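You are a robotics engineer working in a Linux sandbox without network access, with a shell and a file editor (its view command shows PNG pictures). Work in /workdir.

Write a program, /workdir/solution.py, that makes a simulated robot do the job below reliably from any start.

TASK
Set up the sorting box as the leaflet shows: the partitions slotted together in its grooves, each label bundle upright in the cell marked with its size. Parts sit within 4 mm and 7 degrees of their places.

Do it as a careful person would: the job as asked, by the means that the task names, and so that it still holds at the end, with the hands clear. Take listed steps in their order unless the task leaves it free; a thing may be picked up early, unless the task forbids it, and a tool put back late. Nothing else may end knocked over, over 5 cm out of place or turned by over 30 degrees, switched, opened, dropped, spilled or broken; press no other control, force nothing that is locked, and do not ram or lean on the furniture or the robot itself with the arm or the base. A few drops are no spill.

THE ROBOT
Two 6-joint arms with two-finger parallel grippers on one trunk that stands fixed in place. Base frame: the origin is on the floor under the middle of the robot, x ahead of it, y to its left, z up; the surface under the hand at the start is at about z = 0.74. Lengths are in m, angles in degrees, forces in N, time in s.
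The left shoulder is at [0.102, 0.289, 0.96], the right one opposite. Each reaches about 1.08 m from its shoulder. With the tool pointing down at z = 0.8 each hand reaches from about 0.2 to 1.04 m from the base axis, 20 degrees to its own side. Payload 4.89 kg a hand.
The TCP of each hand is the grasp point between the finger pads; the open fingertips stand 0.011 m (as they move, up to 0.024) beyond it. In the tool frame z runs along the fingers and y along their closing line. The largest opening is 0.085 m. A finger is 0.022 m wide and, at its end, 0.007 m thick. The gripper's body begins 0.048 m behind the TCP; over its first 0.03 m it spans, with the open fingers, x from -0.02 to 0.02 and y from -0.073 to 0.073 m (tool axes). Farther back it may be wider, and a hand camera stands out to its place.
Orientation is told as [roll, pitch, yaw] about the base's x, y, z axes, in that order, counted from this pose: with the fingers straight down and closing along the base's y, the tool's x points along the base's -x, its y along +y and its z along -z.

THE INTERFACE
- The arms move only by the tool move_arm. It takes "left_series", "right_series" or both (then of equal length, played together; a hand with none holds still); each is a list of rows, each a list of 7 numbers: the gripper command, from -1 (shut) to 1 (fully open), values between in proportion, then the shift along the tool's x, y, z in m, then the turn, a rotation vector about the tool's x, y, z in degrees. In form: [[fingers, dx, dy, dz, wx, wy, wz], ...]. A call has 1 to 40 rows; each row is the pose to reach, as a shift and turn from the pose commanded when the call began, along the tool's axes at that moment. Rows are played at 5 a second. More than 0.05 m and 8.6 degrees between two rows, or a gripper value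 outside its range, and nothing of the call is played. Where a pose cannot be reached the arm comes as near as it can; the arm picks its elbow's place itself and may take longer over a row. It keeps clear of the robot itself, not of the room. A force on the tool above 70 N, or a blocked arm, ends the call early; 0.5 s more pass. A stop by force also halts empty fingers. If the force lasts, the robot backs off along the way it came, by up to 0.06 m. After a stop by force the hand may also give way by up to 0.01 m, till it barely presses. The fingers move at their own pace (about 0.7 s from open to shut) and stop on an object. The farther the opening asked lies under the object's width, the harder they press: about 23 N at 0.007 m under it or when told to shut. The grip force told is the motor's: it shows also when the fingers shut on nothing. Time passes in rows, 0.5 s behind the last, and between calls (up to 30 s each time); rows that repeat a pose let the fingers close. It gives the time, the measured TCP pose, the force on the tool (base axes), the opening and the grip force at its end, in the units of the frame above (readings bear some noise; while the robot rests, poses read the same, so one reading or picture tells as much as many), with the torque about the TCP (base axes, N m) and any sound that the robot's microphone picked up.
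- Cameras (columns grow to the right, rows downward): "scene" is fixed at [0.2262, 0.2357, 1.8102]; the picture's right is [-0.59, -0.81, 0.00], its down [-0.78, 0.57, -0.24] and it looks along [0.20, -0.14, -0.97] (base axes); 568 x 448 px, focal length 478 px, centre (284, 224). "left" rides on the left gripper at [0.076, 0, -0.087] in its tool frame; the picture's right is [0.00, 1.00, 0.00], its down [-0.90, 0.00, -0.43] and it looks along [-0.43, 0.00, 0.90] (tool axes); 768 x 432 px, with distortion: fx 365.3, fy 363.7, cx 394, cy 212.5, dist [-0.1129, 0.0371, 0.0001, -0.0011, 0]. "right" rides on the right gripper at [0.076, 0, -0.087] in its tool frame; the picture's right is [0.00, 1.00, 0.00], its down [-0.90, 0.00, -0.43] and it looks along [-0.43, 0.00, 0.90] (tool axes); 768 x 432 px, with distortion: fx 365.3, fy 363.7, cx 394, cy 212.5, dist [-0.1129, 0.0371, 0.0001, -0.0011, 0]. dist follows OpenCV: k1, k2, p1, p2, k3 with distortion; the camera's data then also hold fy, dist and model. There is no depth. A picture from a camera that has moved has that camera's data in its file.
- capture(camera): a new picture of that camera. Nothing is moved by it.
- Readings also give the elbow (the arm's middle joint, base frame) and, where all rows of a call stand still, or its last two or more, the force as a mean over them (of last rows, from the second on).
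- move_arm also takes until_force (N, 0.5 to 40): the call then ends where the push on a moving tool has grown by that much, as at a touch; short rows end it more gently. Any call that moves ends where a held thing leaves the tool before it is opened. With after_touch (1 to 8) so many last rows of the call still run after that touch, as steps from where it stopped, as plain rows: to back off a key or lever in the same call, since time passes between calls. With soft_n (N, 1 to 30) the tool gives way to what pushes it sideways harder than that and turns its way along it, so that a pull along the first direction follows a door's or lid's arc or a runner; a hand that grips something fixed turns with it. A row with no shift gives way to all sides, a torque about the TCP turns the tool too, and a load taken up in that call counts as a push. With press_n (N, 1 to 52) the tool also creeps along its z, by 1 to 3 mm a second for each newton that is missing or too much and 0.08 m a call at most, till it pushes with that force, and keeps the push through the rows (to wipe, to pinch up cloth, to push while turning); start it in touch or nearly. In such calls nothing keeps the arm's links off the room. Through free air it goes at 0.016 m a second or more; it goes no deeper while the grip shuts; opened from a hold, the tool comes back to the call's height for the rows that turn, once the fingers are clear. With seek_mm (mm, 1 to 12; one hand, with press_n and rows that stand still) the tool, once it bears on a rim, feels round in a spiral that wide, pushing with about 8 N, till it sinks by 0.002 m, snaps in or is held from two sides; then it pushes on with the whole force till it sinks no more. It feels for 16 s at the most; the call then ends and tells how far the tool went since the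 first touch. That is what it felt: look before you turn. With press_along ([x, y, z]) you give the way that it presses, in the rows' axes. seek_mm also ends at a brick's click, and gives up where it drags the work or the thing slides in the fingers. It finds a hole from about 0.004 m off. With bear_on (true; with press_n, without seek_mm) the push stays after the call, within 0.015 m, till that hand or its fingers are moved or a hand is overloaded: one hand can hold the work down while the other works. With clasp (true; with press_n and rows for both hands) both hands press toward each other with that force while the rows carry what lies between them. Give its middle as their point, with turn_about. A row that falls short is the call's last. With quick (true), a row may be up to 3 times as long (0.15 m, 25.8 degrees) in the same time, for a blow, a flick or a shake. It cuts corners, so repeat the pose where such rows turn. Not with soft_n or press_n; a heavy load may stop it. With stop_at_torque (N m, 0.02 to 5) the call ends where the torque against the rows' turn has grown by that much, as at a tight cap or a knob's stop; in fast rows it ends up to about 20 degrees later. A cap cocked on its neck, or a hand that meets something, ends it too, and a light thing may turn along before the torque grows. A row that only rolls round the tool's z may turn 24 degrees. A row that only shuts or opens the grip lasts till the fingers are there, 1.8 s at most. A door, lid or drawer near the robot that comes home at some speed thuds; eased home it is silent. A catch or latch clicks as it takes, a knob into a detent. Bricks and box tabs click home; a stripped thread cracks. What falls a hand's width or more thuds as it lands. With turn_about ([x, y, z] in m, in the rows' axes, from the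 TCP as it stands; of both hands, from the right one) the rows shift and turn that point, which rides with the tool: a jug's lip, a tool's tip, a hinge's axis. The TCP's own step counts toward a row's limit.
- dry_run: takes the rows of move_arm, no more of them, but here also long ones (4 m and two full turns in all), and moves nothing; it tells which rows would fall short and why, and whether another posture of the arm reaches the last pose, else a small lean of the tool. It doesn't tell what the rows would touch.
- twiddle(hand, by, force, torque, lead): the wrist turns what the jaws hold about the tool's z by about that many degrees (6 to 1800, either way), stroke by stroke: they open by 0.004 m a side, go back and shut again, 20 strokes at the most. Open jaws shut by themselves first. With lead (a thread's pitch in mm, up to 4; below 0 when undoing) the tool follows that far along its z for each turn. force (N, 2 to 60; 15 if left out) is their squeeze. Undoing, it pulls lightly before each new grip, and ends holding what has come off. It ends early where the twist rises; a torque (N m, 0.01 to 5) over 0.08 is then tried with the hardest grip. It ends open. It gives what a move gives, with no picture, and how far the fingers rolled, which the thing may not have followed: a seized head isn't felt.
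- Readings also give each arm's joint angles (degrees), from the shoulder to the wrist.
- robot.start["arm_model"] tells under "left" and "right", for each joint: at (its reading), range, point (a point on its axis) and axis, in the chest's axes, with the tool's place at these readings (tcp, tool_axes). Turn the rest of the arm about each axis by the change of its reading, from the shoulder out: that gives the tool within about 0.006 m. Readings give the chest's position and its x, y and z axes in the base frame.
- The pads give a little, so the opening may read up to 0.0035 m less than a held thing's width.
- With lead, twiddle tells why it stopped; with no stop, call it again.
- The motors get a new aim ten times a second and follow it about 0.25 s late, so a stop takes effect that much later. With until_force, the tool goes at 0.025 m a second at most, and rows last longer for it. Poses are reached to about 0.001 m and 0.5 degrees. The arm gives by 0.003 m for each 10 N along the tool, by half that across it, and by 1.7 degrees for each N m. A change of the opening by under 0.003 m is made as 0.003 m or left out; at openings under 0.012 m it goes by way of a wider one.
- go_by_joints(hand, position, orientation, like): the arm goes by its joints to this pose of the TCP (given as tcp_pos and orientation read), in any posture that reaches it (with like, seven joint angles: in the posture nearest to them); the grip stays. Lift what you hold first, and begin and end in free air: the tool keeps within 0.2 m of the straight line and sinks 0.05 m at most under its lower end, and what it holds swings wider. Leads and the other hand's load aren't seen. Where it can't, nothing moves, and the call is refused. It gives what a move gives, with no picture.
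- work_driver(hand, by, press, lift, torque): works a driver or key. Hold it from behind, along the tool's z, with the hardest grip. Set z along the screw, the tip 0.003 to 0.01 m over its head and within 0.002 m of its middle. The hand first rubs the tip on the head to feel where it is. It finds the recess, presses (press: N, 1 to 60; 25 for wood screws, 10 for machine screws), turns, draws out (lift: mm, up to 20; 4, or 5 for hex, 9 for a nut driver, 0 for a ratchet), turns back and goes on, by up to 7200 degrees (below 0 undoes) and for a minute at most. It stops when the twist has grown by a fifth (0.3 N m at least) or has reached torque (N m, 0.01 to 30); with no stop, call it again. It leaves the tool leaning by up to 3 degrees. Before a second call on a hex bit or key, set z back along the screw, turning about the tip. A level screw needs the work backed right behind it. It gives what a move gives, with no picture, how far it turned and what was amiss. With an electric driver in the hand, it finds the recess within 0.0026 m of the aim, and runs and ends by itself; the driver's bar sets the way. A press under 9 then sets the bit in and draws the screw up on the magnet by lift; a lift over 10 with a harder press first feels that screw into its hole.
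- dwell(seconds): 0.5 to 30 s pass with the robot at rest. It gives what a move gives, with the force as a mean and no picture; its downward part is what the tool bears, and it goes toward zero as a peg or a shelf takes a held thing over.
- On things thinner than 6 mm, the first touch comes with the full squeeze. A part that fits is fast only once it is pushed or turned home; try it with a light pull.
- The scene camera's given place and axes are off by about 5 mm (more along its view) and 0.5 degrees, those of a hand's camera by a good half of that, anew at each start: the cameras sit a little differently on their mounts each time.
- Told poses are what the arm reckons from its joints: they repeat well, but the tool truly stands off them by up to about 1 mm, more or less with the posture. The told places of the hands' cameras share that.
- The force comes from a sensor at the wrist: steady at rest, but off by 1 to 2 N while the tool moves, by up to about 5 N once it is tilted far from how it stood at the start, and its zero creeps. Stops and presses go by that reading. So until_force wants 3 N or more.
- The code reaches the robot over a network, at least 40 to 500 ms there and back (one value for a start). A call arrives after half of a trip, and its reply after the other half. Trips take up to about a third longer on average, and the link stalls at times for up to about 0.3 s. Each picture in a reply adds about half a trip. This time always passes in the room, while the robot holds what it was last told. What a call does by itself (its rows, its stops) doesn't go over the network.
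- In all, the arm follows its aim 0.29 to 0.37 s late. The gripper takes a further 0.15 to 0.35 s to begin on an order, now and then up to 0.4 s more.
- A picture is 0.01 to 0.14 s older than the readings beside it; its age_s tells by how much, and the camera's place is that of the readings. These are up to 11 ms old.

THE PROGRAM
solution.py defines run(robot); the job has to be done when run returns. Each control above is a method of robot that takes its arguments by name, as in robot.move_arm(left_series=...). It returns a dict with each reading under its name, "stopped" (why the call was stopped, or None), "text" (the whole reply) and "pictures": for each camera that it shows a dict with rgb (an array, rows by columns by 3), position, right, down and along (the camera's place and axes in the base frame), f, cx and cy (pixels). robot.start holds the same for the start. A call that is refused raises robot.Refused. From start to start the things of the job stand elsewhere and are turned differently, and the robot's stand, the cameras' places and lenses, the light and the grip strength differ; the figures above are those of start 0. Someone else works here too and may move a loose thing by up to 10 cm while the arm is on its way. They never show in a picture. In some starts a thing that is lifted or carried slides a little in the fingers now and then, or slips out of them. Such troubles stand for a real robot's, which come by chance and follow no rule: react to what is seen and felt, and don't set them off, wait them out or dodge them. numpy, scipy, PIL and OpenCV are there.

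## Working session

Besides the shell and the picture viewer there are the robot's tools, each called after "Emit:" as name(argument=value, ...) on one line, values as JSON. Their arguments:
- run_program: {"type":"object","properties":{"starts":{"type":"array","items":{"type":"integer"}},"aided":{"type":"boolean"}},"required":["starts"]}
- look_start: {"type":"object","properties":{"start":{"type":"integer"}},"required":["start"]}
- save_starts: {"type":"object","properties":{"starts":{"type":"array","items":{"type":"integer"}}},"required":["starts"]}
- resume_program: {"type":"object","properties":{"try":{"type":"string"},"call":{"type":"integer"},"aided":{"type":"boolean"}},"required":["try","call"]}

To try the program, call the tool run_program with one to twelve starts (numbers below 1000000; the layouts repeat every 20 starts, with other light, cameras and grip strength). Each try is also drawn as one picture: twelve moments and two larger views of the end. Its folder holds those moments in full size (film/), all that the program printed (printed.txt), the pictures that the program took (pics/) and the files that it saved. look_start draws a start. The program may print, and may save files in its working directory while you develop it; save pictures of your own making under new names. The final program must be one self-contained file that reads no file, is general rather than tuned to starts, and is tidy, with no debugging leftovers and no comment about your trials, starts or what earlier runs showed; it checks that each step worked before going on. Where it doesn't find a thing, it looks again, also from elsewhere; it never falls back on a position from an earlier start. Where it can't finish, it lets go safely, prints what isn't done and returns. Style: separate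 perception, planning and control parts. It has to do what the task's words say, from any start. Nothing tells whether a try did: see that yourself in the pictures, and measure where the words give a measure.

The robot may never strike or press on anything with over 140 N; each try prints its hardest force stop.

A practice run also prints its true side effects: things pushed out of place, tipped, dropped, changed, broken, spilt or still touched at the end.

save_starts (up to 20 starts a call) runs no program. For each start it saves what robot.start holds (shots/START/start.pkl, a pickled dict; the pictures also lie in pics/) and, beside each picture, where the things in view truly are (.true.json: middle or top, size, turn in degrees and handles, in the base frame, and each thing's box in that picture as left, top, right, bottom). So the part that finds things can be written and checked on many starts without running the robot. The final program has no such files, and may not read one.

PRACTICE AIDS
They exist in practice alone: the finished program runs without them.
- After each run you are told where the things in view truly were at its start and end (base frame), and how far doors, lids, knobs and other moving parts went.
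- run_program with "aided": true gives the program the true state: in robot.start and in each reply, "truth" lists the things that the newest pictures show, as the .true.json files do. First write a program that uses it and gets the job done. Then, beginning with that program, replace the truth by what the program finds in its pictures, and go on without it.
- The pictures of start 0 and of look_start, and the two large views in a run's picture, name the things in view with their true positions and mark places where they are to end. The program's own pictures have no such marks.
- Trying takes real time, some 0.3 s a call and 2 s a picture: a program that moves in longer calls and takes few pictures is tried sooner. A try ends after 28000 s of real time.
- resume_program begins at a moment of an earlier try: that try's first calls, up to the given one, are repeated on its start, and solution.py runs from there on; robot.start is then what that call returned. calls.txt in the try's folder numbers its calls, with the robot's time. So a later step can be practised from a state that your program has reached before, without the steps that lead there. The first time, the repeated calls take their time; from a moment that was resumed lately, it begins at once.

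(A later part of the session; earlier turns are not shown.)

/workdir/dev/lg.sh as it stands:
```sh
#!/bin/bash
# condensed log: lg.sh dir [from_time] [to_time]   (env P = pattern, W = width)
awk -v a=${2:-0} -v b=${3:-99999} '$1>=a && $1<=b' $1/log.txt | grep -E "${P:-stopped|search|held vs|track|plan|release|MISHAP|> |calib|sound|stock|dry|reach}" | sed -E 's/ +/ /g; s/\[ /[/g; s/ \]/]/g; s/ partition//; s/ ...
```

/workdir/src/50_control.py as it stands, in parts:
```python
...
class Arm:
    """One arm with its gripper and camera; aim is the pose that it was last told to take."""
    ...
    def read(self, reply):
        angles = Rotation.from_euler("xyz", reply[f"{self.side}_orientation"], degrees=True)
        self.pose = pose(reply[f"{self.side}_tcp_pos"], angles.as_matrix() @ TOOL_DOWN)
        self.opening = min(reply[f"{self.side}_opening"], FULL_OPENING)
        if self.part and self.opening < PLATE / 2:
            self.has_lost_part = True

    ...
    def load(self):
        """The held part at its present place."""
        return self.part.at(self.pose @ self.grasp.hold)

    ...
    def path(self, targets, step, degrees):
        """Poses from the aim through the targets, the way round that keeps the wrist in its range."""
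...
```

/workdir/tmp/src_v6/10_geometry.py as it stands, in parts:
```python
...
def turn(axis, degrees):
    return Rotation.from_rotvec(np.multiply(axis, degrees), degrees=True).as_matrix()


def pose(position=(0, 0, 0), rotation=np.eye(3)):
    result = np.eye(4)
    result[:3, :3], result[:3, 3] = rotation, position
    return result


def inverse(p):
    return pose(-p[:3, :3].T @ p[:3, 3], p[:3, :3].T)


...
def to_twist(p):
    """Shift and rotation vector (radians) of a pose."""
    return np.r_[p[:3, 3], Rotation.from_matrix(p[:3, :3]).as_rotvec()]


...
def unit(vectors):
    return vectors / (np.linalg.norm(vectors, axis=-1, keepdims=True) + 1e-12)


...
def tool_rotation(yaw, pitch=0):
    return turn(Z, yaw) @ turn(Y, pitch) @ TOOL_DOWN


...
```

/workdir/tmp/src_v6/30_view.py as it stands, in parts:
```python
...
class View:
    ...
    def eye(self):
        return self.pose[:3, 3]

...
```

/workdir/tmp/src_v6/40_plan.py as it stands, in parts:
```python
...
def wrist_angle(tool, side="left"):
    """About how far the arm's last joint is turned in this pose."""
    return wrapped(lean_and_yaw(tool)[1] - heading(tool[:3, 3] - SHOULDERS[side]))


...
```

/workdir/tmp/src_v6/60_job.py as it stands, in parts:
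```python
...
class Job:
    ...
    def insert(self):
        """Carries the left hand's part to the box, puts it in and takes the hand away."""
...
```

```bash
cd /workdir; P="MISHAP|> |plan|search|STOP|stopped|reach|follow long|calib" W=260 dev/lg.sh runs/020_start93 90 700 | grep -v -E "capture|dry" | head -90
```

```text
 99.7 > insert
 104.0 MISHAP the long has slipped out of the fingers
 104.0 > recover
 106.3 > look_round long
 125.2 search_fallen long q0.88 [525.1 105.8 783.7] [-127.6 -126.8 -0.1] dbg3
 125.2 follow long q0.00 [1.6 0.9 1.1] [-0.4 -0.6 -0.2]
 125.2 > look_at long
 147.7 follow long q1.00 [-0.4 -0.2 0.1] [-0.2 0.1 -0.]
 147.7 plan left long None
 154.8 plan right long ('grasp', '[0.1 0. 12.4] [0.5 -0. -180.]', 3, 17, 'cost 2.8', False)
 154.8 > pick right long
 180.3 > hand_over
 183.9 #69 r rows 15 at [451. -26.8 999.1] off [1. -1. 2.6] [0.1 1.9 -0.1] op 2.9 F [1.9 0.1 0.9] j7 -38 right hand out of reach, approached as far as the arm can: row 13 (row 13: the arm can't take that pose from this posture; short by 0.004 m
 195.2 #74 l rows 14 at [450.9 128.8 1030.2] off [0.1 0.3 0.1] [0. 1.9 -3.9] op 85.0 F [0.1 -4.5 0.3] j7 -175 left hand out of reach, approached as far as the arm can: row 12 (row 12: joint 6 at its end (1 is at the shoulder); short by 0.0 m and 4.
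 195.2 follow long q1.06 [-0.3 -1.5 0.9] [0.9 -0.9 -0.]
 197.4 MISHAP the left hand has missed the long
 197.4 > recover
 199.7 > survey
 200.9 #79 r rows 21 at [449.2 -33. 1000.1] off [-27. 436.6 367.] [-55.1 -41.8 -92.9] op 2.9 F [1.8 0. 0.8] j7 -50 right hand out of reach, approached as far as the arm can: row 1 (row 1: the arm can't take that pose from this posture; short by 0.023 m a
 210.1 search box q1.07 [478.4 5. 749.2] [0.3 -0.1 -89.2]
 216.3 #87 l rows 6 at [481.6 -104.5 1014.] off [-77.4 -59.4 -21.5] [1.6 14.8 -2.7] op 85.0 F [-1.7 -0.1 1.6] j7 38 STOP4 force on the tool passed its limit a
 216.3 MISHAP the left arm was stopped on its way
 216.3 > recover
 218.6 > survey
 220.8 #90 r rows 21 at [418.1 -132.6 1023.9] off [28.5 386.4 301.7] [-55.1 -20.5 -80.3] op 2.9 F [1.1 -5.3 0.1] j7 -118 STOP5 force on the tool passed its limit a
 220.8 MISHAP the right arm was stopped on its way
 220.8 > recover
 223.1 > survey
 234.7 search box q1.09 [478.5 5.2 749.1] [0.1 0.1 -89.2]
 254.7 > put_aside right
 268.6 > set_down right
 287.7 #117 r rows 13 feel at [399.6 15.1 796.2] off [0.1 -0.3 -7.3] [0.1 0.1 -0.] op 2.9 F [0.2 0.1 1.8] j7 -52 STOP10 force on the tool changed by as mu
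 295.9 > look_at long
 314.8 follow long q0.98 [-0.3 0.5 -0.1] [0.1 0.1 -0.1]
 314.8 plan left long None
 321.8 plan right long ('grasp', '[0. 0. 12.4] [0.2 -0. -180.]', 3, 23, 'cost 0.3', False)
 321.8 > pick right long
 343.1 > hand_over
 346.7 #141 r rows 15 at [448.3 -28.2 997.5] off [2.5 1.7 1.2] [-0.4 2.6 -0.] op 2.9 F [1.7 0. 0.7] j7 -54 right hand out of reach, approached as far as the arm can: row 13 (row 13: the arm can't take that pose from this posture; short by 0.003 m
 357.9 #146 l rows 13 at [450. 128.5 1030.9] off [-0.4 0.4 0.2] [-0.1 1.8 -4.2] op 85.0 F [-1.1 -5.1 0.] j7 -177 left hand out of reach, approached as far as the arm can: row 11 (row 11: joint 6 at its end (1 is at the shoulder); short by 0.0 m and 5.
 357.9 follow long q1.04 [-0.2 -1.5 1.1] [0.2 -0.1 0.1]
 360.0 MISHAP the left hand has missed the long
 360.0 > recover
 362.3 > survey
 380.2 search box q1.09 [478. 5.1 749.1] [0.2 0. -89.1]
 402.9 > put_aside right
 417.7 > set_down right
 433.6 #178 r rows 13 feel at [401. 15.5 797.4] off [-0.3 -1.4 -8.4] [0.5 -0.2 -0.] op 2.9 F [0.1 -0.1 1.1] j7 -52 STOP9 force on the tool changed by as muc
 442.0 > look_at long
 462.4 follow long q0.86 [-2.3 0.7 -3.2] [-0.4 4.3 -1.8]
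 462.4 plan left long None
 469.4 plan right long ('grasp', '[-2.1 0. 12.7] [6.7 -0. -179.9]', 3, 23, 'cost 0.4', False)
 469.4 > pick right long
 489.1 > hand_over
 498.8 #204 l rows 1 at [449.9 125.8 1039.7] off [-0.9 -0. 0.2] [-0.1 -0.2 -0.3] op 84.8 F [-0.5 -4.9 -0.5] j7 -90 STOP1 held thing left the tool; the comma
 502.4 follow long q-0.34 [0.8 -0.3 2.1] [0.7 -1.5 -0.6]
 502.4 MISHAP the long does not sit in the right hand as it should
 502.4 > recover
 506.4 > look_round long
 540.6 search_fallen long q0.96 [445. -116.7 778.6] [17.8 -17.4 87.7] dbg9
 540.6 follow long q0.00 [-0.7 0.4 -0.5] [0.8 -0.2 0.1]
 540.6 > look_at long
 563.6 follow long q0.96 [0. 0.1 -0.] [0.3 0.1 -0.]
 563.6 plan left long ('grasp', '[0. 0. 44.4] [180. 0. 0.]', 3, 23, 'cost 0.0', False)
 563.6 > pick left long
 576.4 > insert
 589.0 follow long q0.85 [-4.2 0.4 1.3] [-0.1 -1.7 0.2]
 592.0 follow long q0.87 [0.5 -0. 0.4] [-0.1 -0.3 -0.]
 596.2 follow long q0.91 [-0.8 -0.1 -2.1] [-0.1 1.9 -0.1]
 599.7 follow long q0.86 [0.1 0.1 -0.1] [-0.1 0.2 0.1]
 612.1 follow long q0.89 [4.6 -0.1 -0.4] [-0.2 0.5 -0.1]
 612.1 > look_at long
 628.1 follow long q0.90 [0.8 -3.3 0.5] [-5.7 -0.4 -0.]
 628.1 plan left long ('grasp', '[0. 0. 44.4] [180. 0. 0.]', 3, 23, 'cost 0.1', False)
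 628.1 > pick left long
 641.7 > insert
 653.7 follow long q0.89 [-6.4 0.5 1.] [-0.1 -0.5 0.3]
 659.1 follow long q0.80 [0.4 -0.1 -0.] [-0.1 -0.1 -0.]
 663.2 follow long q0.86 [0.5 -0.1 -0.8] [-0.1 0.7 -0.]
 666.4 follow long q0.86 [-0.2 0.2 0.] [-0.1 0. -0.]
 678.9 follow long q0.90 [3.2 -0.1 -0.5] [-0.2 0.6 -0.2]
 678.9 > look_at long
 696.1 follow long q0.99 [-0.6 0.2 1.] [0.3 -0.6 -0.]
 696.1 > install left cross
 696.1 > look_at left cross
```

```bash
cd /workdir; ls runs/020_start93/dbg* | head -30; python - <<'E'
import cv2,numpy as np
a=cv2.imread('runs/020_start93/dbg_003_fallen.jpg'); import glob
b=cv2.imread(glob.glob('runs/020_start93/dbg_004*')[0])
cv2.imwrite('tmp/a.png',np.vstack([a,b]))
E
```

```text
runs/020_start93/dbg_001_stock.jpg
runs/020_start93/dbg_002_track.jpg
runs/020_start93/dbg_003_fallen.jpg
runs/020_start93/dbg_004_track.jpg
runs/020_start93/dbg_005_stock.jpg
runs/020_start93/dbg_006_track.jpg
runs/020_start93/dbg_007_stock.jpg
runs/020_start93/dbg_008_track.jpg
runs/020_start93/dbg_009_fallen.jpg
runs/020_start93/dbg_010_track.jpg
runs/020_start93/dbg_011_held.jpg
runs/020_start93/dbg_012_held.jpg
runs/020_start93/dbg_013_held.jpg
runs/020_start93/dbg_014_held.jpg
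runs/020_start93/dbg_015_track.jpg
runs/020_start93/dbg_016_track.jpg
runs/020_start93/dbg_017_held.jpg
runs/020_start93/dbg_018_held.jpg
runs/020_start93/dbg_019_held.jpg
runs/020_start93/dbg_020_held.jpg
runs/020_start93/dbg_021_track.jpg
runs/020_start93/dbg_022_track.jpg
runs/020_start93/dbg_023_track.jpg
runs/020_start93/dbg_024_fallen.jpg
runs/020_start93/dbg_025_track.jpg
runs/020_start93/dbg_026_stock.jpg
runs/020_start93/dbg_027_track.jpg
runs/020_start93/dbg_028_stock.jpg
runs/020_start93/dbg_029_track.jpg
runs/020_start93/dbg_030_stock.jpg
```

View /workdir/tmp/a.png

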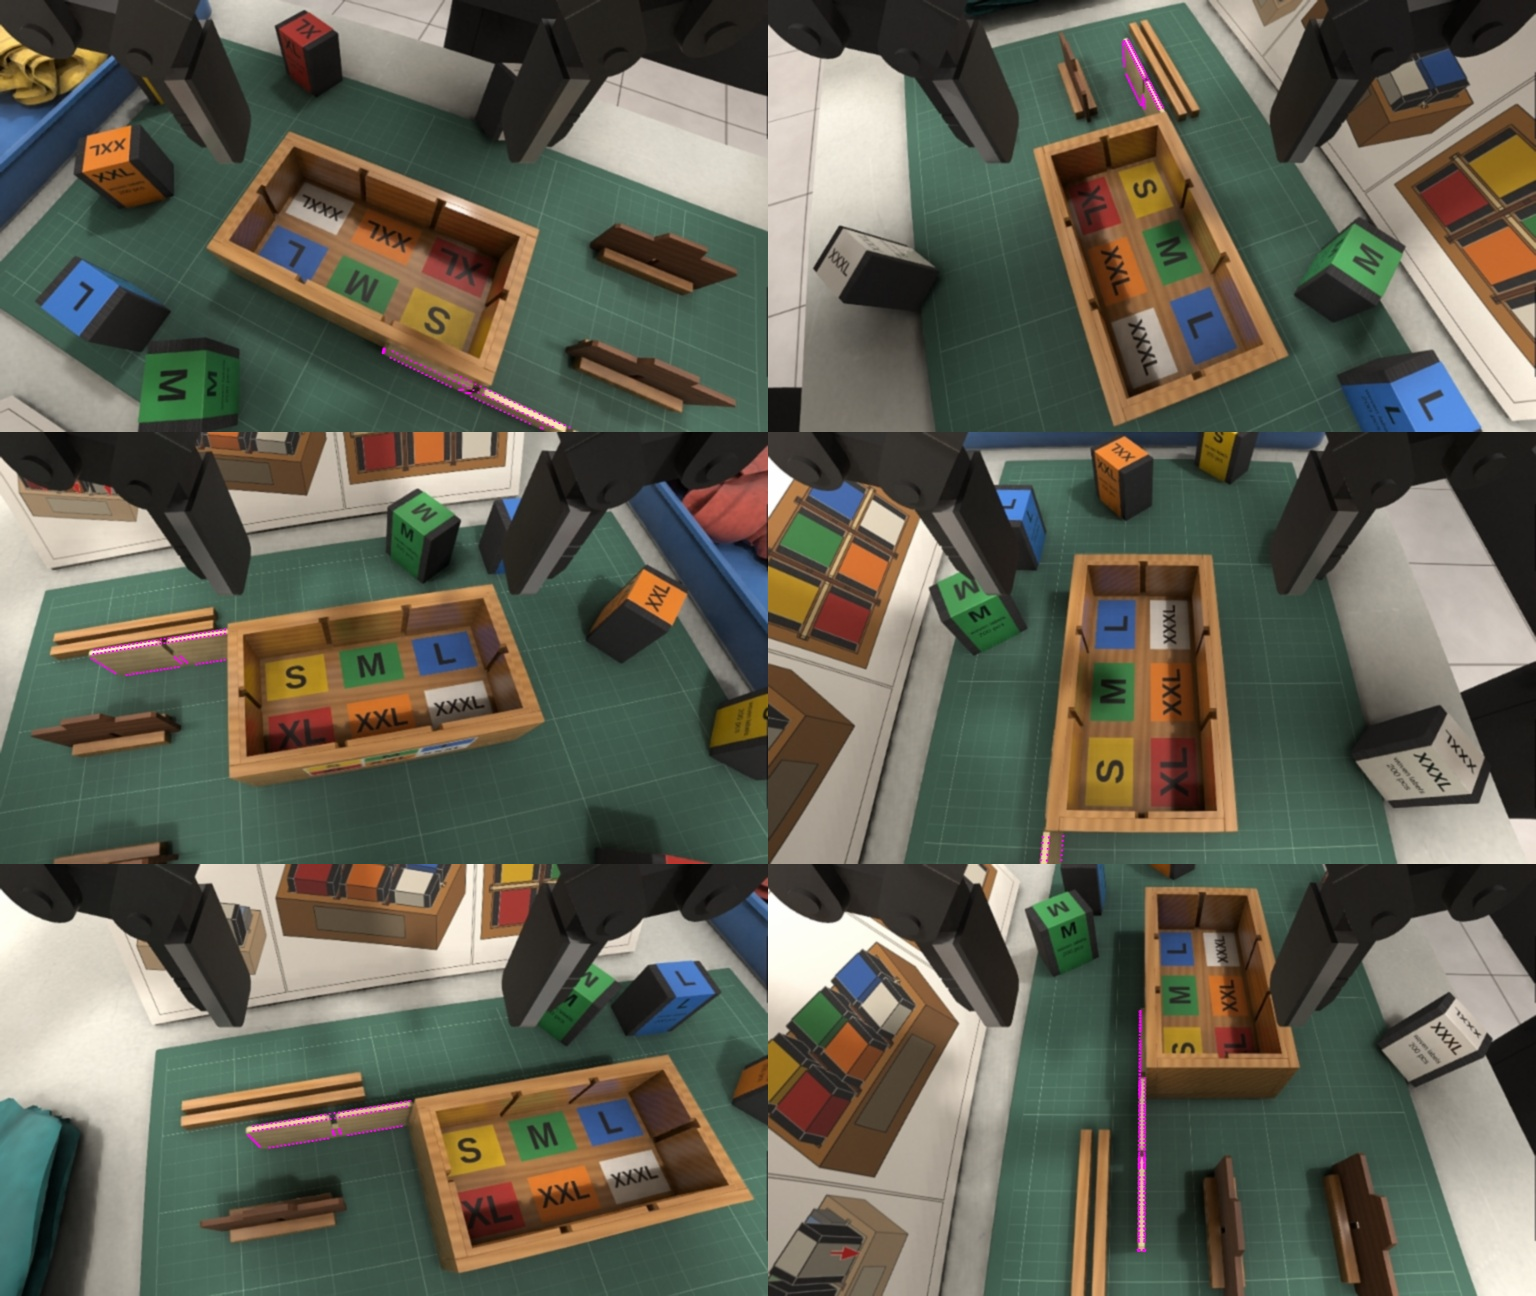

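```bash
cd /workdir; P="MISHAP|> |plan|search|STOP|stopped|reach|held vs|track" W=200 dev/lg.sh runs/020_start83 130 520 | grep -v -E "capture|dry" | head -100
```

```text
 140.9 track left cross True seated False [74.7 -138.3 -12.1] [-0.2 0.3 -89.9] dbg7
 140.9 plan left left cross ('grasp', '[0. 0. 59.4] [180. 0. 0.]', 3, 23, 'cost 0.0', False)
 140.9 > pick left left cross
 153.7 > insert
 167.5 held vs seat True [-0.5 -0.3 47.8] [-0.1 6.6 0.1] dbg8
 171.5 held vs seat True [-0.4 0.3 33.6] [-0.3 6.2 -0.5] dbg9
 174.6 held vs seat True [-0.3 -0.2 27.1] [-0.1 -0.7 0.] dbg10
 186.1 track left cross True seated True [-0.2 -0.3 -0.7] [0.2 1.1 0.] dbg11
 186.1 > install right cross
 186.1 > look_at right cross
 200.0 track right cross True seated False [3.1 185.9 -12.] [0. 0.2 89.3] dbg12
 200.0 plan left right cross ('grasp', '[0. 0. 59.4] [180. 0. 0.]', 3, 23, 'cost 0.1', False)
 200.0 > pick left right cross
 211.8 > insert
 216.7 MISHAP the right cross has slipped out of the fingers
 216.7 > recover
 218.9 > look_round right cross
 237.1 search_fallen right cross q0.39 [440.2 -144.5 803.6] [-13.2 -117. 23.7] dbg13
 237.1 > search_for right cross
 237.1 > survey
 249.9 search box q0.99 [428.9 -94.8 749.8] [0.1 -0. -89.2]
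 269.0 search right cross q0.58 [354.6 66.6 750.5] [0. 0.2 90.]
 269.0 search right cross q0.66 [379.3 91.7 791.9] [-93.3 -153.1 -0.9]
 269.0 > look_at right cross
 286.9 track right cross True seated False [47.2 -211.9 31.2] [-153.3 94.2 0.] dbg15
 286.9 > look_at right cross
 294.3 track right cross True seated False [47.2 -211.6 31.7] [153.3 -94.1 0.] dbg16
 294.3 plan left right cross None
 300.6 plan right right cross ('grasp', '[-2.4 0. 3.1] [-0.1 -0.1 90.]', 74, 85, 'cost 0.6', False)
 300.6 > pick right right cross
 319.0 > hand_over
 349.6 > insert
 359.8 #165 l rows 15 at [449.8 39.9 1000.9] off [-41.6 158.7 -116.6] [90.1 6.3 -3.9] op 2.6 F [-3. 1.3 -2.8] j7 -118 left hand out of reach, approached as far as the arm can: row 1 (row 1: the arm ca
 392.2 #172 l rows 21 feel at [422.8 -111.7 871.8] off [-0.2 7.5 -3.3] [3.9 -0.2 -0.1] op 2.6 F [-0.2 0.1 0.3] j7 -135 left hand out of reach, approached as far as the arm can: row 19 (row 19: joint 4
 393.3 held vs seat True [-2.1 -2.6 50.5] [3.4 7.3 -0.] dbg17
 395.6 held vs seat True [0.1 -3.4 49.5] [3.6 6.5 0.1] dbg18
 397.8 held vs seat True [0.1 -3.8 48.4] [3.1 6.7 0.2] dbg19
 401.1 held vs seat True [-0.2 -2.6 48.6] [3.1 6.5 0.2] dbg20
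 403.7 held vs seat True [0.1 -3.4 47.6] [3. 7.3 0.2] dbg21
 406.6 #188 l rows 3 feel at [420.8 -111.2 868.1] off [1.6 6.5 0.5] [3. -1.1 -0.3] op 2.6 F [-0.2 -0.1 0.2] j7 -135 left hand out of reach, approached as far as the arm can: row 1 (row 1: joint 4 at i
 406.6 held vs seat True [0.1 -3.4 47.7] [3. 7.3 0.2] dbg22
 406.6 MISHAP the right cross does not go in
 406.6 > recover
 411.4 #193 l rows 7 at [420.1 -109.9 878.2] off [1.9 1.8 9.7] [0.3 -0.4 0.5] op 2.6 F [-0.3 0.2 -0.1] j7 -135 left hand out of reach, approached as far as the arm can: row 4 (row 4: joint 4 at its en
 412.7 > survey
 421.2 #197 l rows 14 at [419.1 -109.5 884.3] off [-32.4 -109.5 265.9] [3.4 -32.3 0.7] op 2.6 F [-0.6 0. -0.2] j7 -135 left hand out of reach, approached as far as the arm can: row 1 (row 1: joint 4 a
 421.2 search box q0.71 [428.9 -95.1 749.2] [-0.1 -0.2 -89.3]
 423.0 #199 l rows 11 at [418.1 -107.7 893.4] off [-14. 117.4 131.5] [4. -32.9 0.8] op 2.6 F [-0.6 0. -0.2] j7 -135 left hand out of reach, approached as far as the arm can: row 1 (row 1: joint 4 at i
 424.1 #201 l rows 7 at [417.2 -107.1 903.4] off [-62.3 38. 89.1] [4.4 -8.3 -0.2] op 2.6 F [-0.7 0. -0.2] j7 -135 left hand out of reach, approached as far as the arm can: row 1 (row 1: joint 4 at its
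 425.1 #203 l rows 10 at [416.8 -105.3 911.5] off [-5.2 -140.2 115.7] [4.9 -33.5 0.9] op 2.6 F [-0.6 -0.3 0.1] j7 -135 left hand out of reach, approached as far as the arm can: row 1 (row 1: joint 4 a
 426.2 #205 l rows 18 at [416.3 -103.8 919.1] off [-132.7 -12.6 73.4] [-2.9 -11.1 -89.9] op 2.6 F [-0.8 0. -0.5] j7 -136 left hand out of reach, approached as far as the arm can: row 1 (row 1: joint 4
 427.3 #207 l rows 17 at [415.2 -103.5 924.5] off [-115.6 13.7 68.] [11.7 -3. 89.6] op 2.6 F [-0.4 0.3 -0.3] j7 -135 left hand out of reach, approached as far as the arm can: row 1 (row 1: joint 4 at 
 427.3 search M q0.00 None
 427.3 search XXXL q0.37 [563.8 -149.4 776.6] [3.7 -10.6 161.]
 427.3 > insert
 438.6 #209 l rows 4 at [416.4 -104.1 919.4] off [1.9 13.7 -39.1] [5.2 -3.2 -0.] op 2.6 F [-0.5 0.3 0.1] j7 -136 left hand out of reach, approached as far as the arm can: row 1 (row 1: joint 4 at its 
 449.8 #212 l rows 21 feel at [417.5 -108.2 895.7] off [1.6 6.2 -16.1] [2.6 -1.7 0.2] op 2.6 F [-0.9 -0.1 0.6] j7 -135 left hand out of reach, approached as far as the arm can: row 13 (row 13: joint 4
 452.3 held vs seat True [0.9 -4.4 63.3] [3.4 8.4 0.1] dbg24
 454.6 #216 l rows 4 feel at [417.6 -110.9 880.4] off [3.1 6.9 -12.3] [2.9 -2.4 -0.2] op 2.6 F [-0.7 0. 0.9] j7 -134 left hand out of reach, approached as far as the arm can: row 4 (row 4: joint 4 at 
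 454.6 held vs seat True [1. -4. 60.2] [2.9 9.1 0.] dbg25
 457.1 held vs seat True [1.7 -3.8 57.5] [3.2 8.3 0.1] dbg26
 459.1 #222 l rows 3 feel at [417.9 -110.9 877.8] off [3.4 7. -9.3] [3.2 -2.1 -0.2] op 2.6 F [-0.5 0.1 0.8] j7 -134 left hand out of reach, approached as far as the arm can: row 1 (row 1: joint 4 at i
 459.1 held vs seat True [1.8 -3.8 57.5] [3.2 8.2 0.1] dbg27
 461.6 held vs seat True [1.7 -4. 55.5] [3.2 8.1 0.1] dbg28
 463.9 held vs seat True [1.3 -4.5 54.] [2.8 8.5 0.1] dbg29
 463.9 MISHAP the right cross does not go in
 463.9 > recover
 468.7 #233 l rows 6 at [416.9 -109.6 884.4] off [1.8 1.5 6.] [0.3 -0.4 0.5] op 2.6 F [-0.5 0. -0.1] j7 -135 left hand out of reach, approached as far as the arm can: row 4 (row 4: joint 4 at its end 
 468.7 > survey
 477.1 #236 l rows 14 at [416.4 -108. 894.6] off [-25.6 -108. 257.8] [3.6 -33.2 0.8] op 2.6 F [-0.4 -0.2 -0.2] j7 -135 left hand out of reach, approached as far as the arm can: row 1 (row 1: joint 4 a
 477.1 search box q0.74 [429. -95.1 749.4] [0. -0.1 -89.2]
 478.9 #238 l rows 11 at [415. -106.9 904.2] off [-6.5 118.2 123.1] [3.8 -33.6 0.7] op 2.6 F [-0.8 -0.3 -0.2] j7 -135 left hand out of reach, approached as far as the arm can: row 1 (row 1: joint 4 at
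 480.0 #240 l rows 7 at [414.5 -105.6 912.3] off [-59.5 39.5 80.2] [4.6 -9.1 -0.1] op 2.6 F [-0.5 0.2 -0.3] j7 -135 left hand out of reach, approached as far as the arm can: row 1 (row 1: joint 4 at i
 481.0 #242 l rows 10 at [414.1 -104.1 922.5] off [2.1 -139. 106.9] [5.2 -34.3 1.] op 2.6 F [-0.7 0. -0.4] j7 -135 left hand out of reach, approached as far as the arm can: row 1 (row 1: joint 4 at it
 482.1 #244 l rows 17 at [413. -102.2 932.6] off [-131.1 -16. 59.9] [-3.5 -12.4 -89.8] op 2.6 F [-0.5 -0.1 0.] j7 -135 left hand out of reach, approached as far as the arm can: row 1 (row 1: joint 4 a
 483.2 #246 l rows 17 at [412.2 -100.9 940.5] off [-118.2 16.8 52.] [12.9 -3.6 89.5] op 2.6 F [-0.9 -0.2 -0.5] j7 -135 left hand out of reach, approached as far as the arm can: row 1 (row 1: joint 4 a
 483.2 search M q0.00 None
 483.2 search XXXL q0.31 [597.1 -174. 757.4] [85.8 27.3 42.6]
 483.2 > put_aside left
 483.2 MISHAP there is no room to put the right cross down
 483.2 > recover
 496.0 > survey
 496.9 #278 l rows 12 at [411.2 -100.4 948.9] off [2. -100.4 210.7] [6.6 -35.7 1.3] op 2.6 F [-0.7 -0.1 -0.4] j7 -135 left hand out of reach, approached as far as the arm can: row 1 (row 1: joint 4 at
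 496.9 search box q0.75 [428.9 -95.2 749.1] [0.1 -0.1 -89.2]
 498.6 #280 l rows 9 at [410.8 -98.9 953.7] off [18.1 126.3 79.9] [6.9 -36.1 1.3] op 2.6 F [-0.8 -0.1 -0.1] j7 -135 left hand out of reach, approached as far as the arm can: row 1 (row 1: joint 4 at i
 499.7 #282 l rows 5 at [410. -98.2 961.8] off [-55.2 47. 30.7] [7.2 -11.5 -0.2] op 2.6 F [-1.2 0.1 -0.2] j7 -135 left hand out of reach, approached as far as the arm can: row 1 (row 1: joint 4 at its
 500.8 #284 l rows 9 at [409.4 -96.9 969.7] off [26.1 -131.7 66.] [7.9 -36.7 1.5] op 2.6 F [-1.1 0.1 -0.5] j7 -136 left hand out of reach, approached as far as the arm can: row 1 (row 1: joint 4 at it
 501.8 #286 l rows 17 at [409.6 -96.9 974.5] off [-125.7 -19.2 18.] [-3.2 -15.9 -89.7] op 2.6 F [-0.9 -0.1 -0.8] j7 -135 left hand out of reach, approached as far as the arm can: row 1 (row 1: joint 4
 502.9 #288 l rows 17 at [408.8 -95.3 981.8] off [-123.9 20. 10.7] [16.4 -3.3 89.7] op 2.6 F [-1.1 0.1 0.] j7 -136 left hand out of reach, approached as far as the arm can: row 1 (row 1: joint 4 at it
 502.9 search M q0.35 [731.9 -259. 751.7] [-12.3 -1.2 70.2]
 502.9 search XXXL q0.57 [616.6 -164.6 749.5] [127.6 44.8 79.8]
 502.9 > put_aside left
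 502.9 > set_down left
```

```bash
cd /workdir; cat > dev/kin.py <<'E'
import numpy as np,pickle,sys
sys.path.insert(0,'/workdir')
src=''.join(open(f).read() for f in sorted(__import__('glob').glob('/workdir/src/[0-9]*.py')))
exec(src)
AM=pickle.load(open('/workdir/shots/3/start.pkl','rb'))['arm_model']
def fk(side,q):
    m=AM[side]; T=np.eye(4)
    for p,a,at,qi in zip(m['point'],m['axis'],m['at'],q):
        if np.any(a): T=T@pose(p)@pose(rotation=turn(unit(np.array(a)),qi-at))@pose(-np.array(p))
    return pose((0,0,0.96))@T@pose(m['tcp'],Rotation.from_matrix(np.array(m['tool_axes']).T).as_matrix())
def ik(side,T,q0):
    q=np.array(q0,float)
    for it in range(60):
        P=fk(side,q); e=to_twist(inverse(P)@T)
        if np.abs(e).max()<1e-5: break
        J=np.array([to_twist(inverse(P)@fk(side,q+np.eye(7)[i]*.01))/.01 for i in range(7)]).T
        d=np.linalg.lstsq(J,e,rcond=1e-6)[0]; q+=d*min(1,10/np.abs(d).max())
    return q
def track(side,T):
    q=np.array(AM[side]['at']); a=Arm.__new__(Arm); a.side=side; a.aim=fk(side,q)
    for p in a.path([T],0.05,10): q=ik(side,p,q)
    return q
if __name__=='__main__':
    np.set_printoptions(precision=0,suppress=True,linewidth=200)
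    print(AM['right'])
    for lean in (27,45,55,65,90):
        for side,s in (('left',1),('right',-1)):
            for yaw in (-150,-90,0,90,150):
                R=turn(X,-s*lean)@tool_rotation(yaw); T=pose((0.45,s*0.03,1.02),R)
                q=track(side,T); print(lean,side,yaw,q,'approx',round(wrist_angle(T,side)))
E
OMP_NUM_THREADS=1 python dev/kin.py
```

```text
{'at': [-10.7, -2.97, 0.0, 99.7, 96.76, 90.1, -10.72], 'range': [[-170.0, 170.0], [-95.0, 112.0], [0.0, 0.0], [2.0, 164.0], [-66.0, 273.0], [-170.0, 170.0], [-175.0, 175.0]], 'point': [[0.06, -0.42, 0.0], [0.0856, -0.2844, 0.0], [0.0856, -0.2844, 0.0], [0.0397, -0.409, 0.4244], [0.4222, -0.4813, 0.3785], [0.4458, -0.3565, 0.3785], [0.544, -0.3753, 0.2785]], 'axis': [[0.0, 0.0, 1.0], [0.1856, 0.9826, 0.0], [0.0, 0.0, 0.0], [0.1856, 0.9826, 0.0], [-0.1856, -0.9826, 0.0], [-0.9826, 0.1856, -0.0006], [0.0003, -0.0019, -1.0]], 'slides': [False, False, False, False, False, False, False], 'tcp': [0.5441, -0.3755, 0.1365], 'tool_axes': [[-1.0, -0.0004, -0.0003], [-0.0004, 1.0, -0.0019], [0.0003, -0.0019, -1.0]]}
27 left -150 [  19.    1.   -0.  114.  125.   65. -128.] approx -113
27 left -90 [ 19.   1.  -0. 114. 125.  65. -68.] approx -53
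27 left 0 [ 19.   1.   0. 114. 125.  65.  22.] approx 37
27 left 90 [ 19.   1.   0. 114. 125.  65. 112.] approx 127
27 left 150 [  19.    1.   -0.  114.  125.   65. -188.] approx -173
27 right -150 [  19.    1.   -0.  114.  125.   65. -188.] approx 173
27 right -90 [ 19.   1.  -0. 114. 125.  65. 112.] approx -127
27 right 0 [ 19.   1.   0. 114. 125.  65.  22.] approx -37
27 right 90 [ 19.   1.   0. 114. 125.  65. -68.] approx 53
27 right 150 [  19.    1.    0.  114.  125.   65. -128.] approx 113
45 left -150 [  12.    0.   -0.  123.  135.   46. -133.] approx -113
45 left -90 [ 12.   0.  -0. 123. 135.  46. -73.] approx -53
45 left 0 [ 12.   0.  -0. 123. 135.  46.  17.] approx 37
45 left 90 [ 12.   0.   0. 123. 135.  46. 107.] approx 127
45 left 150 [  12.    0.    0.  123.  135.   46. -193.] approx -173
45 right -150 [  12.    0.    0.  123.  135.   46. -193.] approx 173
45 right -90 [ 12.   0.  -0. 123. 135.  46. 107.] approx -127
45 right 0 [ 12.   0.   0. 123. 135.  46.  17.] approx -37
45 right 90 [ 12.   0.   0. 123. 135.  46. -73.] approx 53
45 right 150 [  12.    0.   -0.  123.  135.   46. -133.] approx 113
55 left -150 [   8.    1.   -0.  127.  140.   36. -136.] approx -113
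55 left -90 [  8.   1.   0. 128. 140.  36. -76.] approx -53
55 left 0 [  8.   1.   0. 127. 140.  36.  14.] approx 37
55 left 90 [  8.   1.  -0. 127. 140.  36. 104.] approx 127
55 left 150 [   8.    1.   -0.  127.  140.   36. -196.] approx -173
55 right -150 [   8.    1.   -0.  127.  140.   36. -196.] approx 173
55 right -90 [  8.   1.   0. 127. 140.  36. 104.] approx -127
55 right 0 [  8.   1.   0. 128. 140.  36.  14.] approx -37
55 right 90 [  8.   1.   0. 127. 140.  36. -76.] approx 53
55 right 150 [   8.    1.   -0.  127.  140.   36. -136.] approx 113
65 left -150 [   5.    4.    0.  131.  147.   26. -138.] approx -113
65 left -90 [  5.   4.   0. 131. 147.  26. -78.] approx -53
65 left 0 [  5.   4.   0. 131. 147.  26.  12.] approx 37
65 left 90 [  5.   4.   0. 131. 147.  26. 102.] approx 127
65 left 150 [   5.    4.    0.  131.  147.   26. -198.] approx -173
65 right -150 [   5.    4.   -0.  131.  147.   26. -198.] approx 173
65 right -90 [  5.   4.   0. 131. 147.  26. 102.] approx -127
65 right 0 [  5.   4.   0. 131. 147.  26.  12.] approx -37
65 right 90 [  5.   4.  -0. 131. 147.  26. -78.] approx 53
65 right 150 [   5.    4.   -0.  131.  147.   26. -138.] approx 113
90 left -150 [  2.  39.   0. 122. 251.   2. -60.] approx -113
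90 left -90 [  2.  39.   0. 122. 251.   2.  -0.] approx -53
90 left 0 [  2.  39.   0. 122. 251.   2.  90.] approx 37
90 left 90 [  2.  39.   0. 122. 251.   2. 180.] approx 127
90 left 150 [   2.   39.   -0.  122.  251.    2. -120.] approx -173
90 right -150 [   2.   39.    0.  122.  251.    2. -120.] approx 173
90 right -90 [  2.  39.   0. 122. 251.   2. 180.] approx -127
90 right 0 [  2.  39.  -0. 122. 251.   2.  90.] approx -37
90 right 90 [  2.  39.  -0. 122. 251.   2.  -0.] approx 53
90 right 150 [  2.  39.  -0. 122. 251.   2. -60.] approx 113
```

```bash
cd /workdir; P="MISHAP|> |plan|search|STOP|reach|follow box|stock" W=200 dev/lg.sh runs/020_start82 380 620 | grep -v -E "capture|dry" | awk '/missed the S/{f=1} f' | head -50; echo; P="MISHAP|> |plan|search|SABO|follow (box|long)|stock|track long" W=200 dev/lg.sh runs/020_start88 | awk '/SABO/{f=1} f' | head -24; echo ...; P="MISHAP|> |search long|follow long|stock|track long" W=200 dev/lg.sh runs/020_start88 | awk '/> inspect/{f=1} f' | head -14
```

```text
 402.5 MISHAP the fingers have missed the S
 402.5 > recover
 408.4 > survey
 410.2 #195 l rows 16 at [700.9 -165.8 1024.] off [-228.8 -165.8 20.2] [3.5 -24.9 -15.3] op 85.0 F [0.5 -0.3 -0.5] j7 49 left hand out of reach, approached as far as the arm can: row 4 (row 4: joint 3
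 410.2 search box q0.23 [757.4 -25.5 749.5] [-0.2 0. -92.7]
 411.9 #197 l rows 17 at [699.3 -164.3 1032.7] off [-269. -364.3 -8.1] [3.9 -25. -15.2] op 85.0 F [0.1 0. -0.7] j7 49 left hand out of reach, approached as far as the arm can: row 1 (row 1: joint 3 at
 411.9 search box q0.17 [522.1 26. 749.3] [-0. -0.1 -86.]
 413.3 #199 l rows 12 at [699.3 -163.5 1038.2] off [-266.6 -13.5 -13.1] [4.1 -25.1 -15.2] op 85.0 F [0.1 0.1 -1.1] j7 49 left hand out of reach, approached as far as the arm can: row 1 (row 1: joint 3
 413.3 search box q0.17 [522.5 27.9 750.] [0. -0.1 -86.3]
 414.8 #201 l rows 12 at [696.8 -162.1 1048.7] off [-142.1 -212.1 33.4] [4.2 -25.7 -15.2] op 85.0 F [-0.4 0.9 -0.4] j7 49 left hand out of reach, approached as far as the arm can: row 1 (row 1: joint 
 414.8 search box q0.27 [756.7 -27.8 749.9] [-0. -0. -93.]
 414.8 > install M
 414.8 > recover
 417.6 > survey
 418.5 #205 l rows 12 at [695.9 -160.5 1057.6] off [-210. -160.5 -8.1] [4.6 -25.7 -15.1] op 85.0 F [0.4 -0.2 -1.1] j7 49 left hand out of reach, approached as far as the arm can: row 1 (row 1: joint 3
 418.5 search box q0.27 [756.3 -28.9 751.] [0.1 0.2 -93.1]
 420.1 #207 l rows 16 at [694. -159.1 1066.1] off [-250. -359.1 -36.1] [4.9 -26. -15.1] op 85.0 F [-0.1 -0.1 -0.7] j7 49 left hand out of reach, approached as far as the arm can: row 1 (row 1: joint 3
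 420.1 search box q0.40 [518.1 2.9 749.5] [-0.1 0. -90.2]
 421.6 #209 l rows 11 at [693.1 -158.3 1070.8] off [-247.2 -8.3 -40.] [4.9 -26.1 -15.] op 85.0 F [-0.3 -0.9 -1.] j7 49 left hand out of reach, approached as far as the arm can: row 1 (row 1: joint 3 a
 421.6 search box q0.23 [514.6 4.4 749.7] [-0.3 0.3 -94.1]
 423.1 #211 l rows 10 at [692.3 -157.2 1076.1] off [-126.5 -207.2 10.5] [5.1 -26.2 -15.] op 85.0 F [0.1 0. -0.8] j7 49 left hand out of reach, approached as far as the arm can: row 1 (row 1: joint 3 a
 423.1 search box q0.44 [520. 4.5 748.8] [-0.2 -0.2 -95.3]
 423.1 > install L
 423.1 > recover
 425.9 > survey
 426.8 #215 l rows 11 at [690.9 -156.9 1081.] off [-195.6 -156.9 -27.2] [5.3 -26.4 -14.9] op 85.0 F [-0.2 -0.2 -1.] j7 49 left hand out of reach, approached as far as the arm can: row 1 (row 1: joint 
 426.8 search box q0.58 [521.5 3.9 749.4] [-0.2 -0.1 -93.8]
 426.8 follow box q0.73 [0. 0.1 0.] [-0. 0. -0.]
 445.7 follow box q0.91 [0.4 0.7 0.] [0. -0. -0.1]
 445.7 search S q0.92 [725.9 -224.4 754.7] [60.9 80.8 80.6]
 445.7 stock dbg20 missing []
 445.7 > look_at L
 461.9 plan left L ('grasp', '[0. 0. 34.7] [180. -0. 0.]', 30, 50, 'cost 0.0', False)
 461.9 > pick left L
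 475.0 > insert
 491.9 follow box q0.68 [-0.2 0.3 -0.] [-0. -0. -0.]
 497.0 follow box q0.64 [0.1 -0. -0.] [-0. -0. -0.]
 508.6 follow box q0.82 [-0. 0.1 -0.] [-0. -0. -0.]
 508.6 > install XL
 508.6 > look_at XL
 528.7 plan left XL ('grasp', '[0. 0. 34.7] [180. -0. 0.]', 30, 50, 'cost 0.0', False)
 528.7 > pick left XL
 541.2 > insert
 556.7 MISHAP the XL has slipped out of the fingers
 556.7 > recover
 560.8 > look_round XL
 590.9 follow box q0.96 [0.2 -0.2 0.] [0. -0. 0.]
 590.9 search_fallen XL q0.97 [507.4 54.1 785.] [-0.3 -1. 87.1] dbg26
 590.9 > install XXL
 590.9 > look_at XXL

 99.1 #41 l rows 21 at [430.1 -41.6 864.1] off [-0.3 0.3 0.1] [-0.1 0.2 0.] op 0.0 F [0. -0.6 0.3] j7 -53 SABOTAGE drop
 99.1 MISHAP the long has slipped out of the fingers
 99.1 > recover
 104.5 > look_round long
 122.4 follow box q0.92 [0. -0.1 0.] [-0. -0. 0.]
 122.4 search_fallen long q0.99 [429.8 -44. 762.7] [-1.6 1.6 89.8] dbg3
 122.4 follow long q0.99 [-0.7 -0.1 2.8] [0.1 2.1 -0.2]
 122.4 > install left cross
 122.4 > look_at left cross
 144.5 plan left left cross ('grasp', '[0. 0. 59.4] [180. 0. 0.]', 3, 23, 'cost 0.1', False)
 144.5 > pick left left cross
 156.4 > insert
 170.1 follow box q0.80 [-0. -0.1 0.] [0. -0. 0.]
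 174.1 follow box q0.75 [-0.1 -0.6 0.] [0. -0. 0.4]
 177.3 follow box q0.78 [-0.1 -0.2 0.] [0. -0. 0.2]
 188.3 follow box q0.81 [0. 0.1 0.] [0. -0. -0.]
 188.3 > install right cross
 188.3 > look_at right cross
 201.9 plan left right cross ('grasp', '[0. 0. 59.4] [180. 0. 0.]', 3, 23, 'cost 0.1', False)
 201.9 > pick left right cross
 214.1 > insert
 229.4 #102 l rows 15 at [422.4 -67.4 868.7] off [0.4 -0.3 -0.2] [-0.1 0.1 -0.1] op 0.0 F [-0.3 -1.1 0.3] j7 43 SABOTAGE drop
 229.4 MISHAP the right cross has slipped out of the fingers
 229.4 > recover
...
 703.2 > inspect
 728.2 follow long q0.44 [-2.8 -5.1 -0.6] [-3.3 -0.3 0.]
 728.2 track long False seated False [4.3 0.1 0.1] [0.2 0.2 0.2] dbg38
 728.2 > survey
 754.3 follow long q0.00 [-6.5 -1. 5.] [-1.8 17. -0.1]
 754.3 search long q0.56 [504.5 119.9 748.7] [0. 0. 90.1]
 754.3 search long q0.36 [649.8 32.4 756.8] [-19.7 -24.5 101.9]
 754.3 stock dbg39 missing ['long']
 754.3 > install long
 754.3 > search_for long
 754.3 > survey
 793.2 search long q0.57 [504.6 120.2 748.3] [0.2 0.3 90.]
 793.2 search long q0.35 [643.4 22.3 754.4] [-12.7 -21.6 103.8]
 793.2 stock dbg40 missing ['long']
```

```bash
cd /workdir; P="MISHAP|> |plan|search|STOP|reach|stock|track left" W=200 dev/lg.sh runs/020_start93 696 900 | head -30; python - <<'E'
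import cv2,numpy as np,glob
a=cv2.imread('runs/020_start93/dbg_024_fallen.jpg')
cv2.imwrite('tmp/a.png',a)
E
```

```text
 696.1 > install left cross
 696.1 > look_at left cross
 704.1 track left cross True seated False [-73.8 121.4 -12.1] [-0.1 -0.2 88.5] dbg23
 704.1 plan left left cross ('grasp', '[0. 0. 59.4] [180. 0. 0.]', 3, 23, 'cost 0.1', False)
 704.1 > pick left left cross
 717.4 > insert
 721.9 MISHAP the left cross has slipped out of the fingers
 721.9 > recover
 724.2 > look_round left cross
 743.4 search_fallen left cross q1.08 [427.2 141.5 751.1] [57.1 64.1 80.] dbg24
 743.4 > look_at left cross
 758.2 track left cross True seated False [51.8 -94.1 -10.2] [61.1 -56.5 -70.6] dbg25
 758.2 plan left left cross None
 765.0 plan right left cross None
 765.0 MISHAP there is no room to take the left cross
 765.0 > recover
 772.9 > survey
 779.4 search box q1.02 [482. 24.9 749.1] [-0.1 0. -88.4]
 799.5 search long q0.52 [554.4 168.7 749.9] [0. -0. 90.]
 799.5 search long q0.57 [686.8 251.2 776.4] [131.3 74.3 -19.1]
 799.5 stock dbg26 missing []
 799.5 > look_at left cross
 823.7 track left cross True seated False [51.7 -93.9 -10.5] [61.2 -56.5 -70.6] dbg27
 823.7 plan left left cross None
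 830.3 plan right left cross None
 830.3 MISHAP there is no room to take the left cross
 830.3 > recover
 837.0 > survey
 843.7 search box q1.03 [482.1 24.8 749.8] [-0.1 -0.1 -88.4]
 863.7 search long q0.50 [554.4 168.7 749.8] [0.1 0.1 90.]
```

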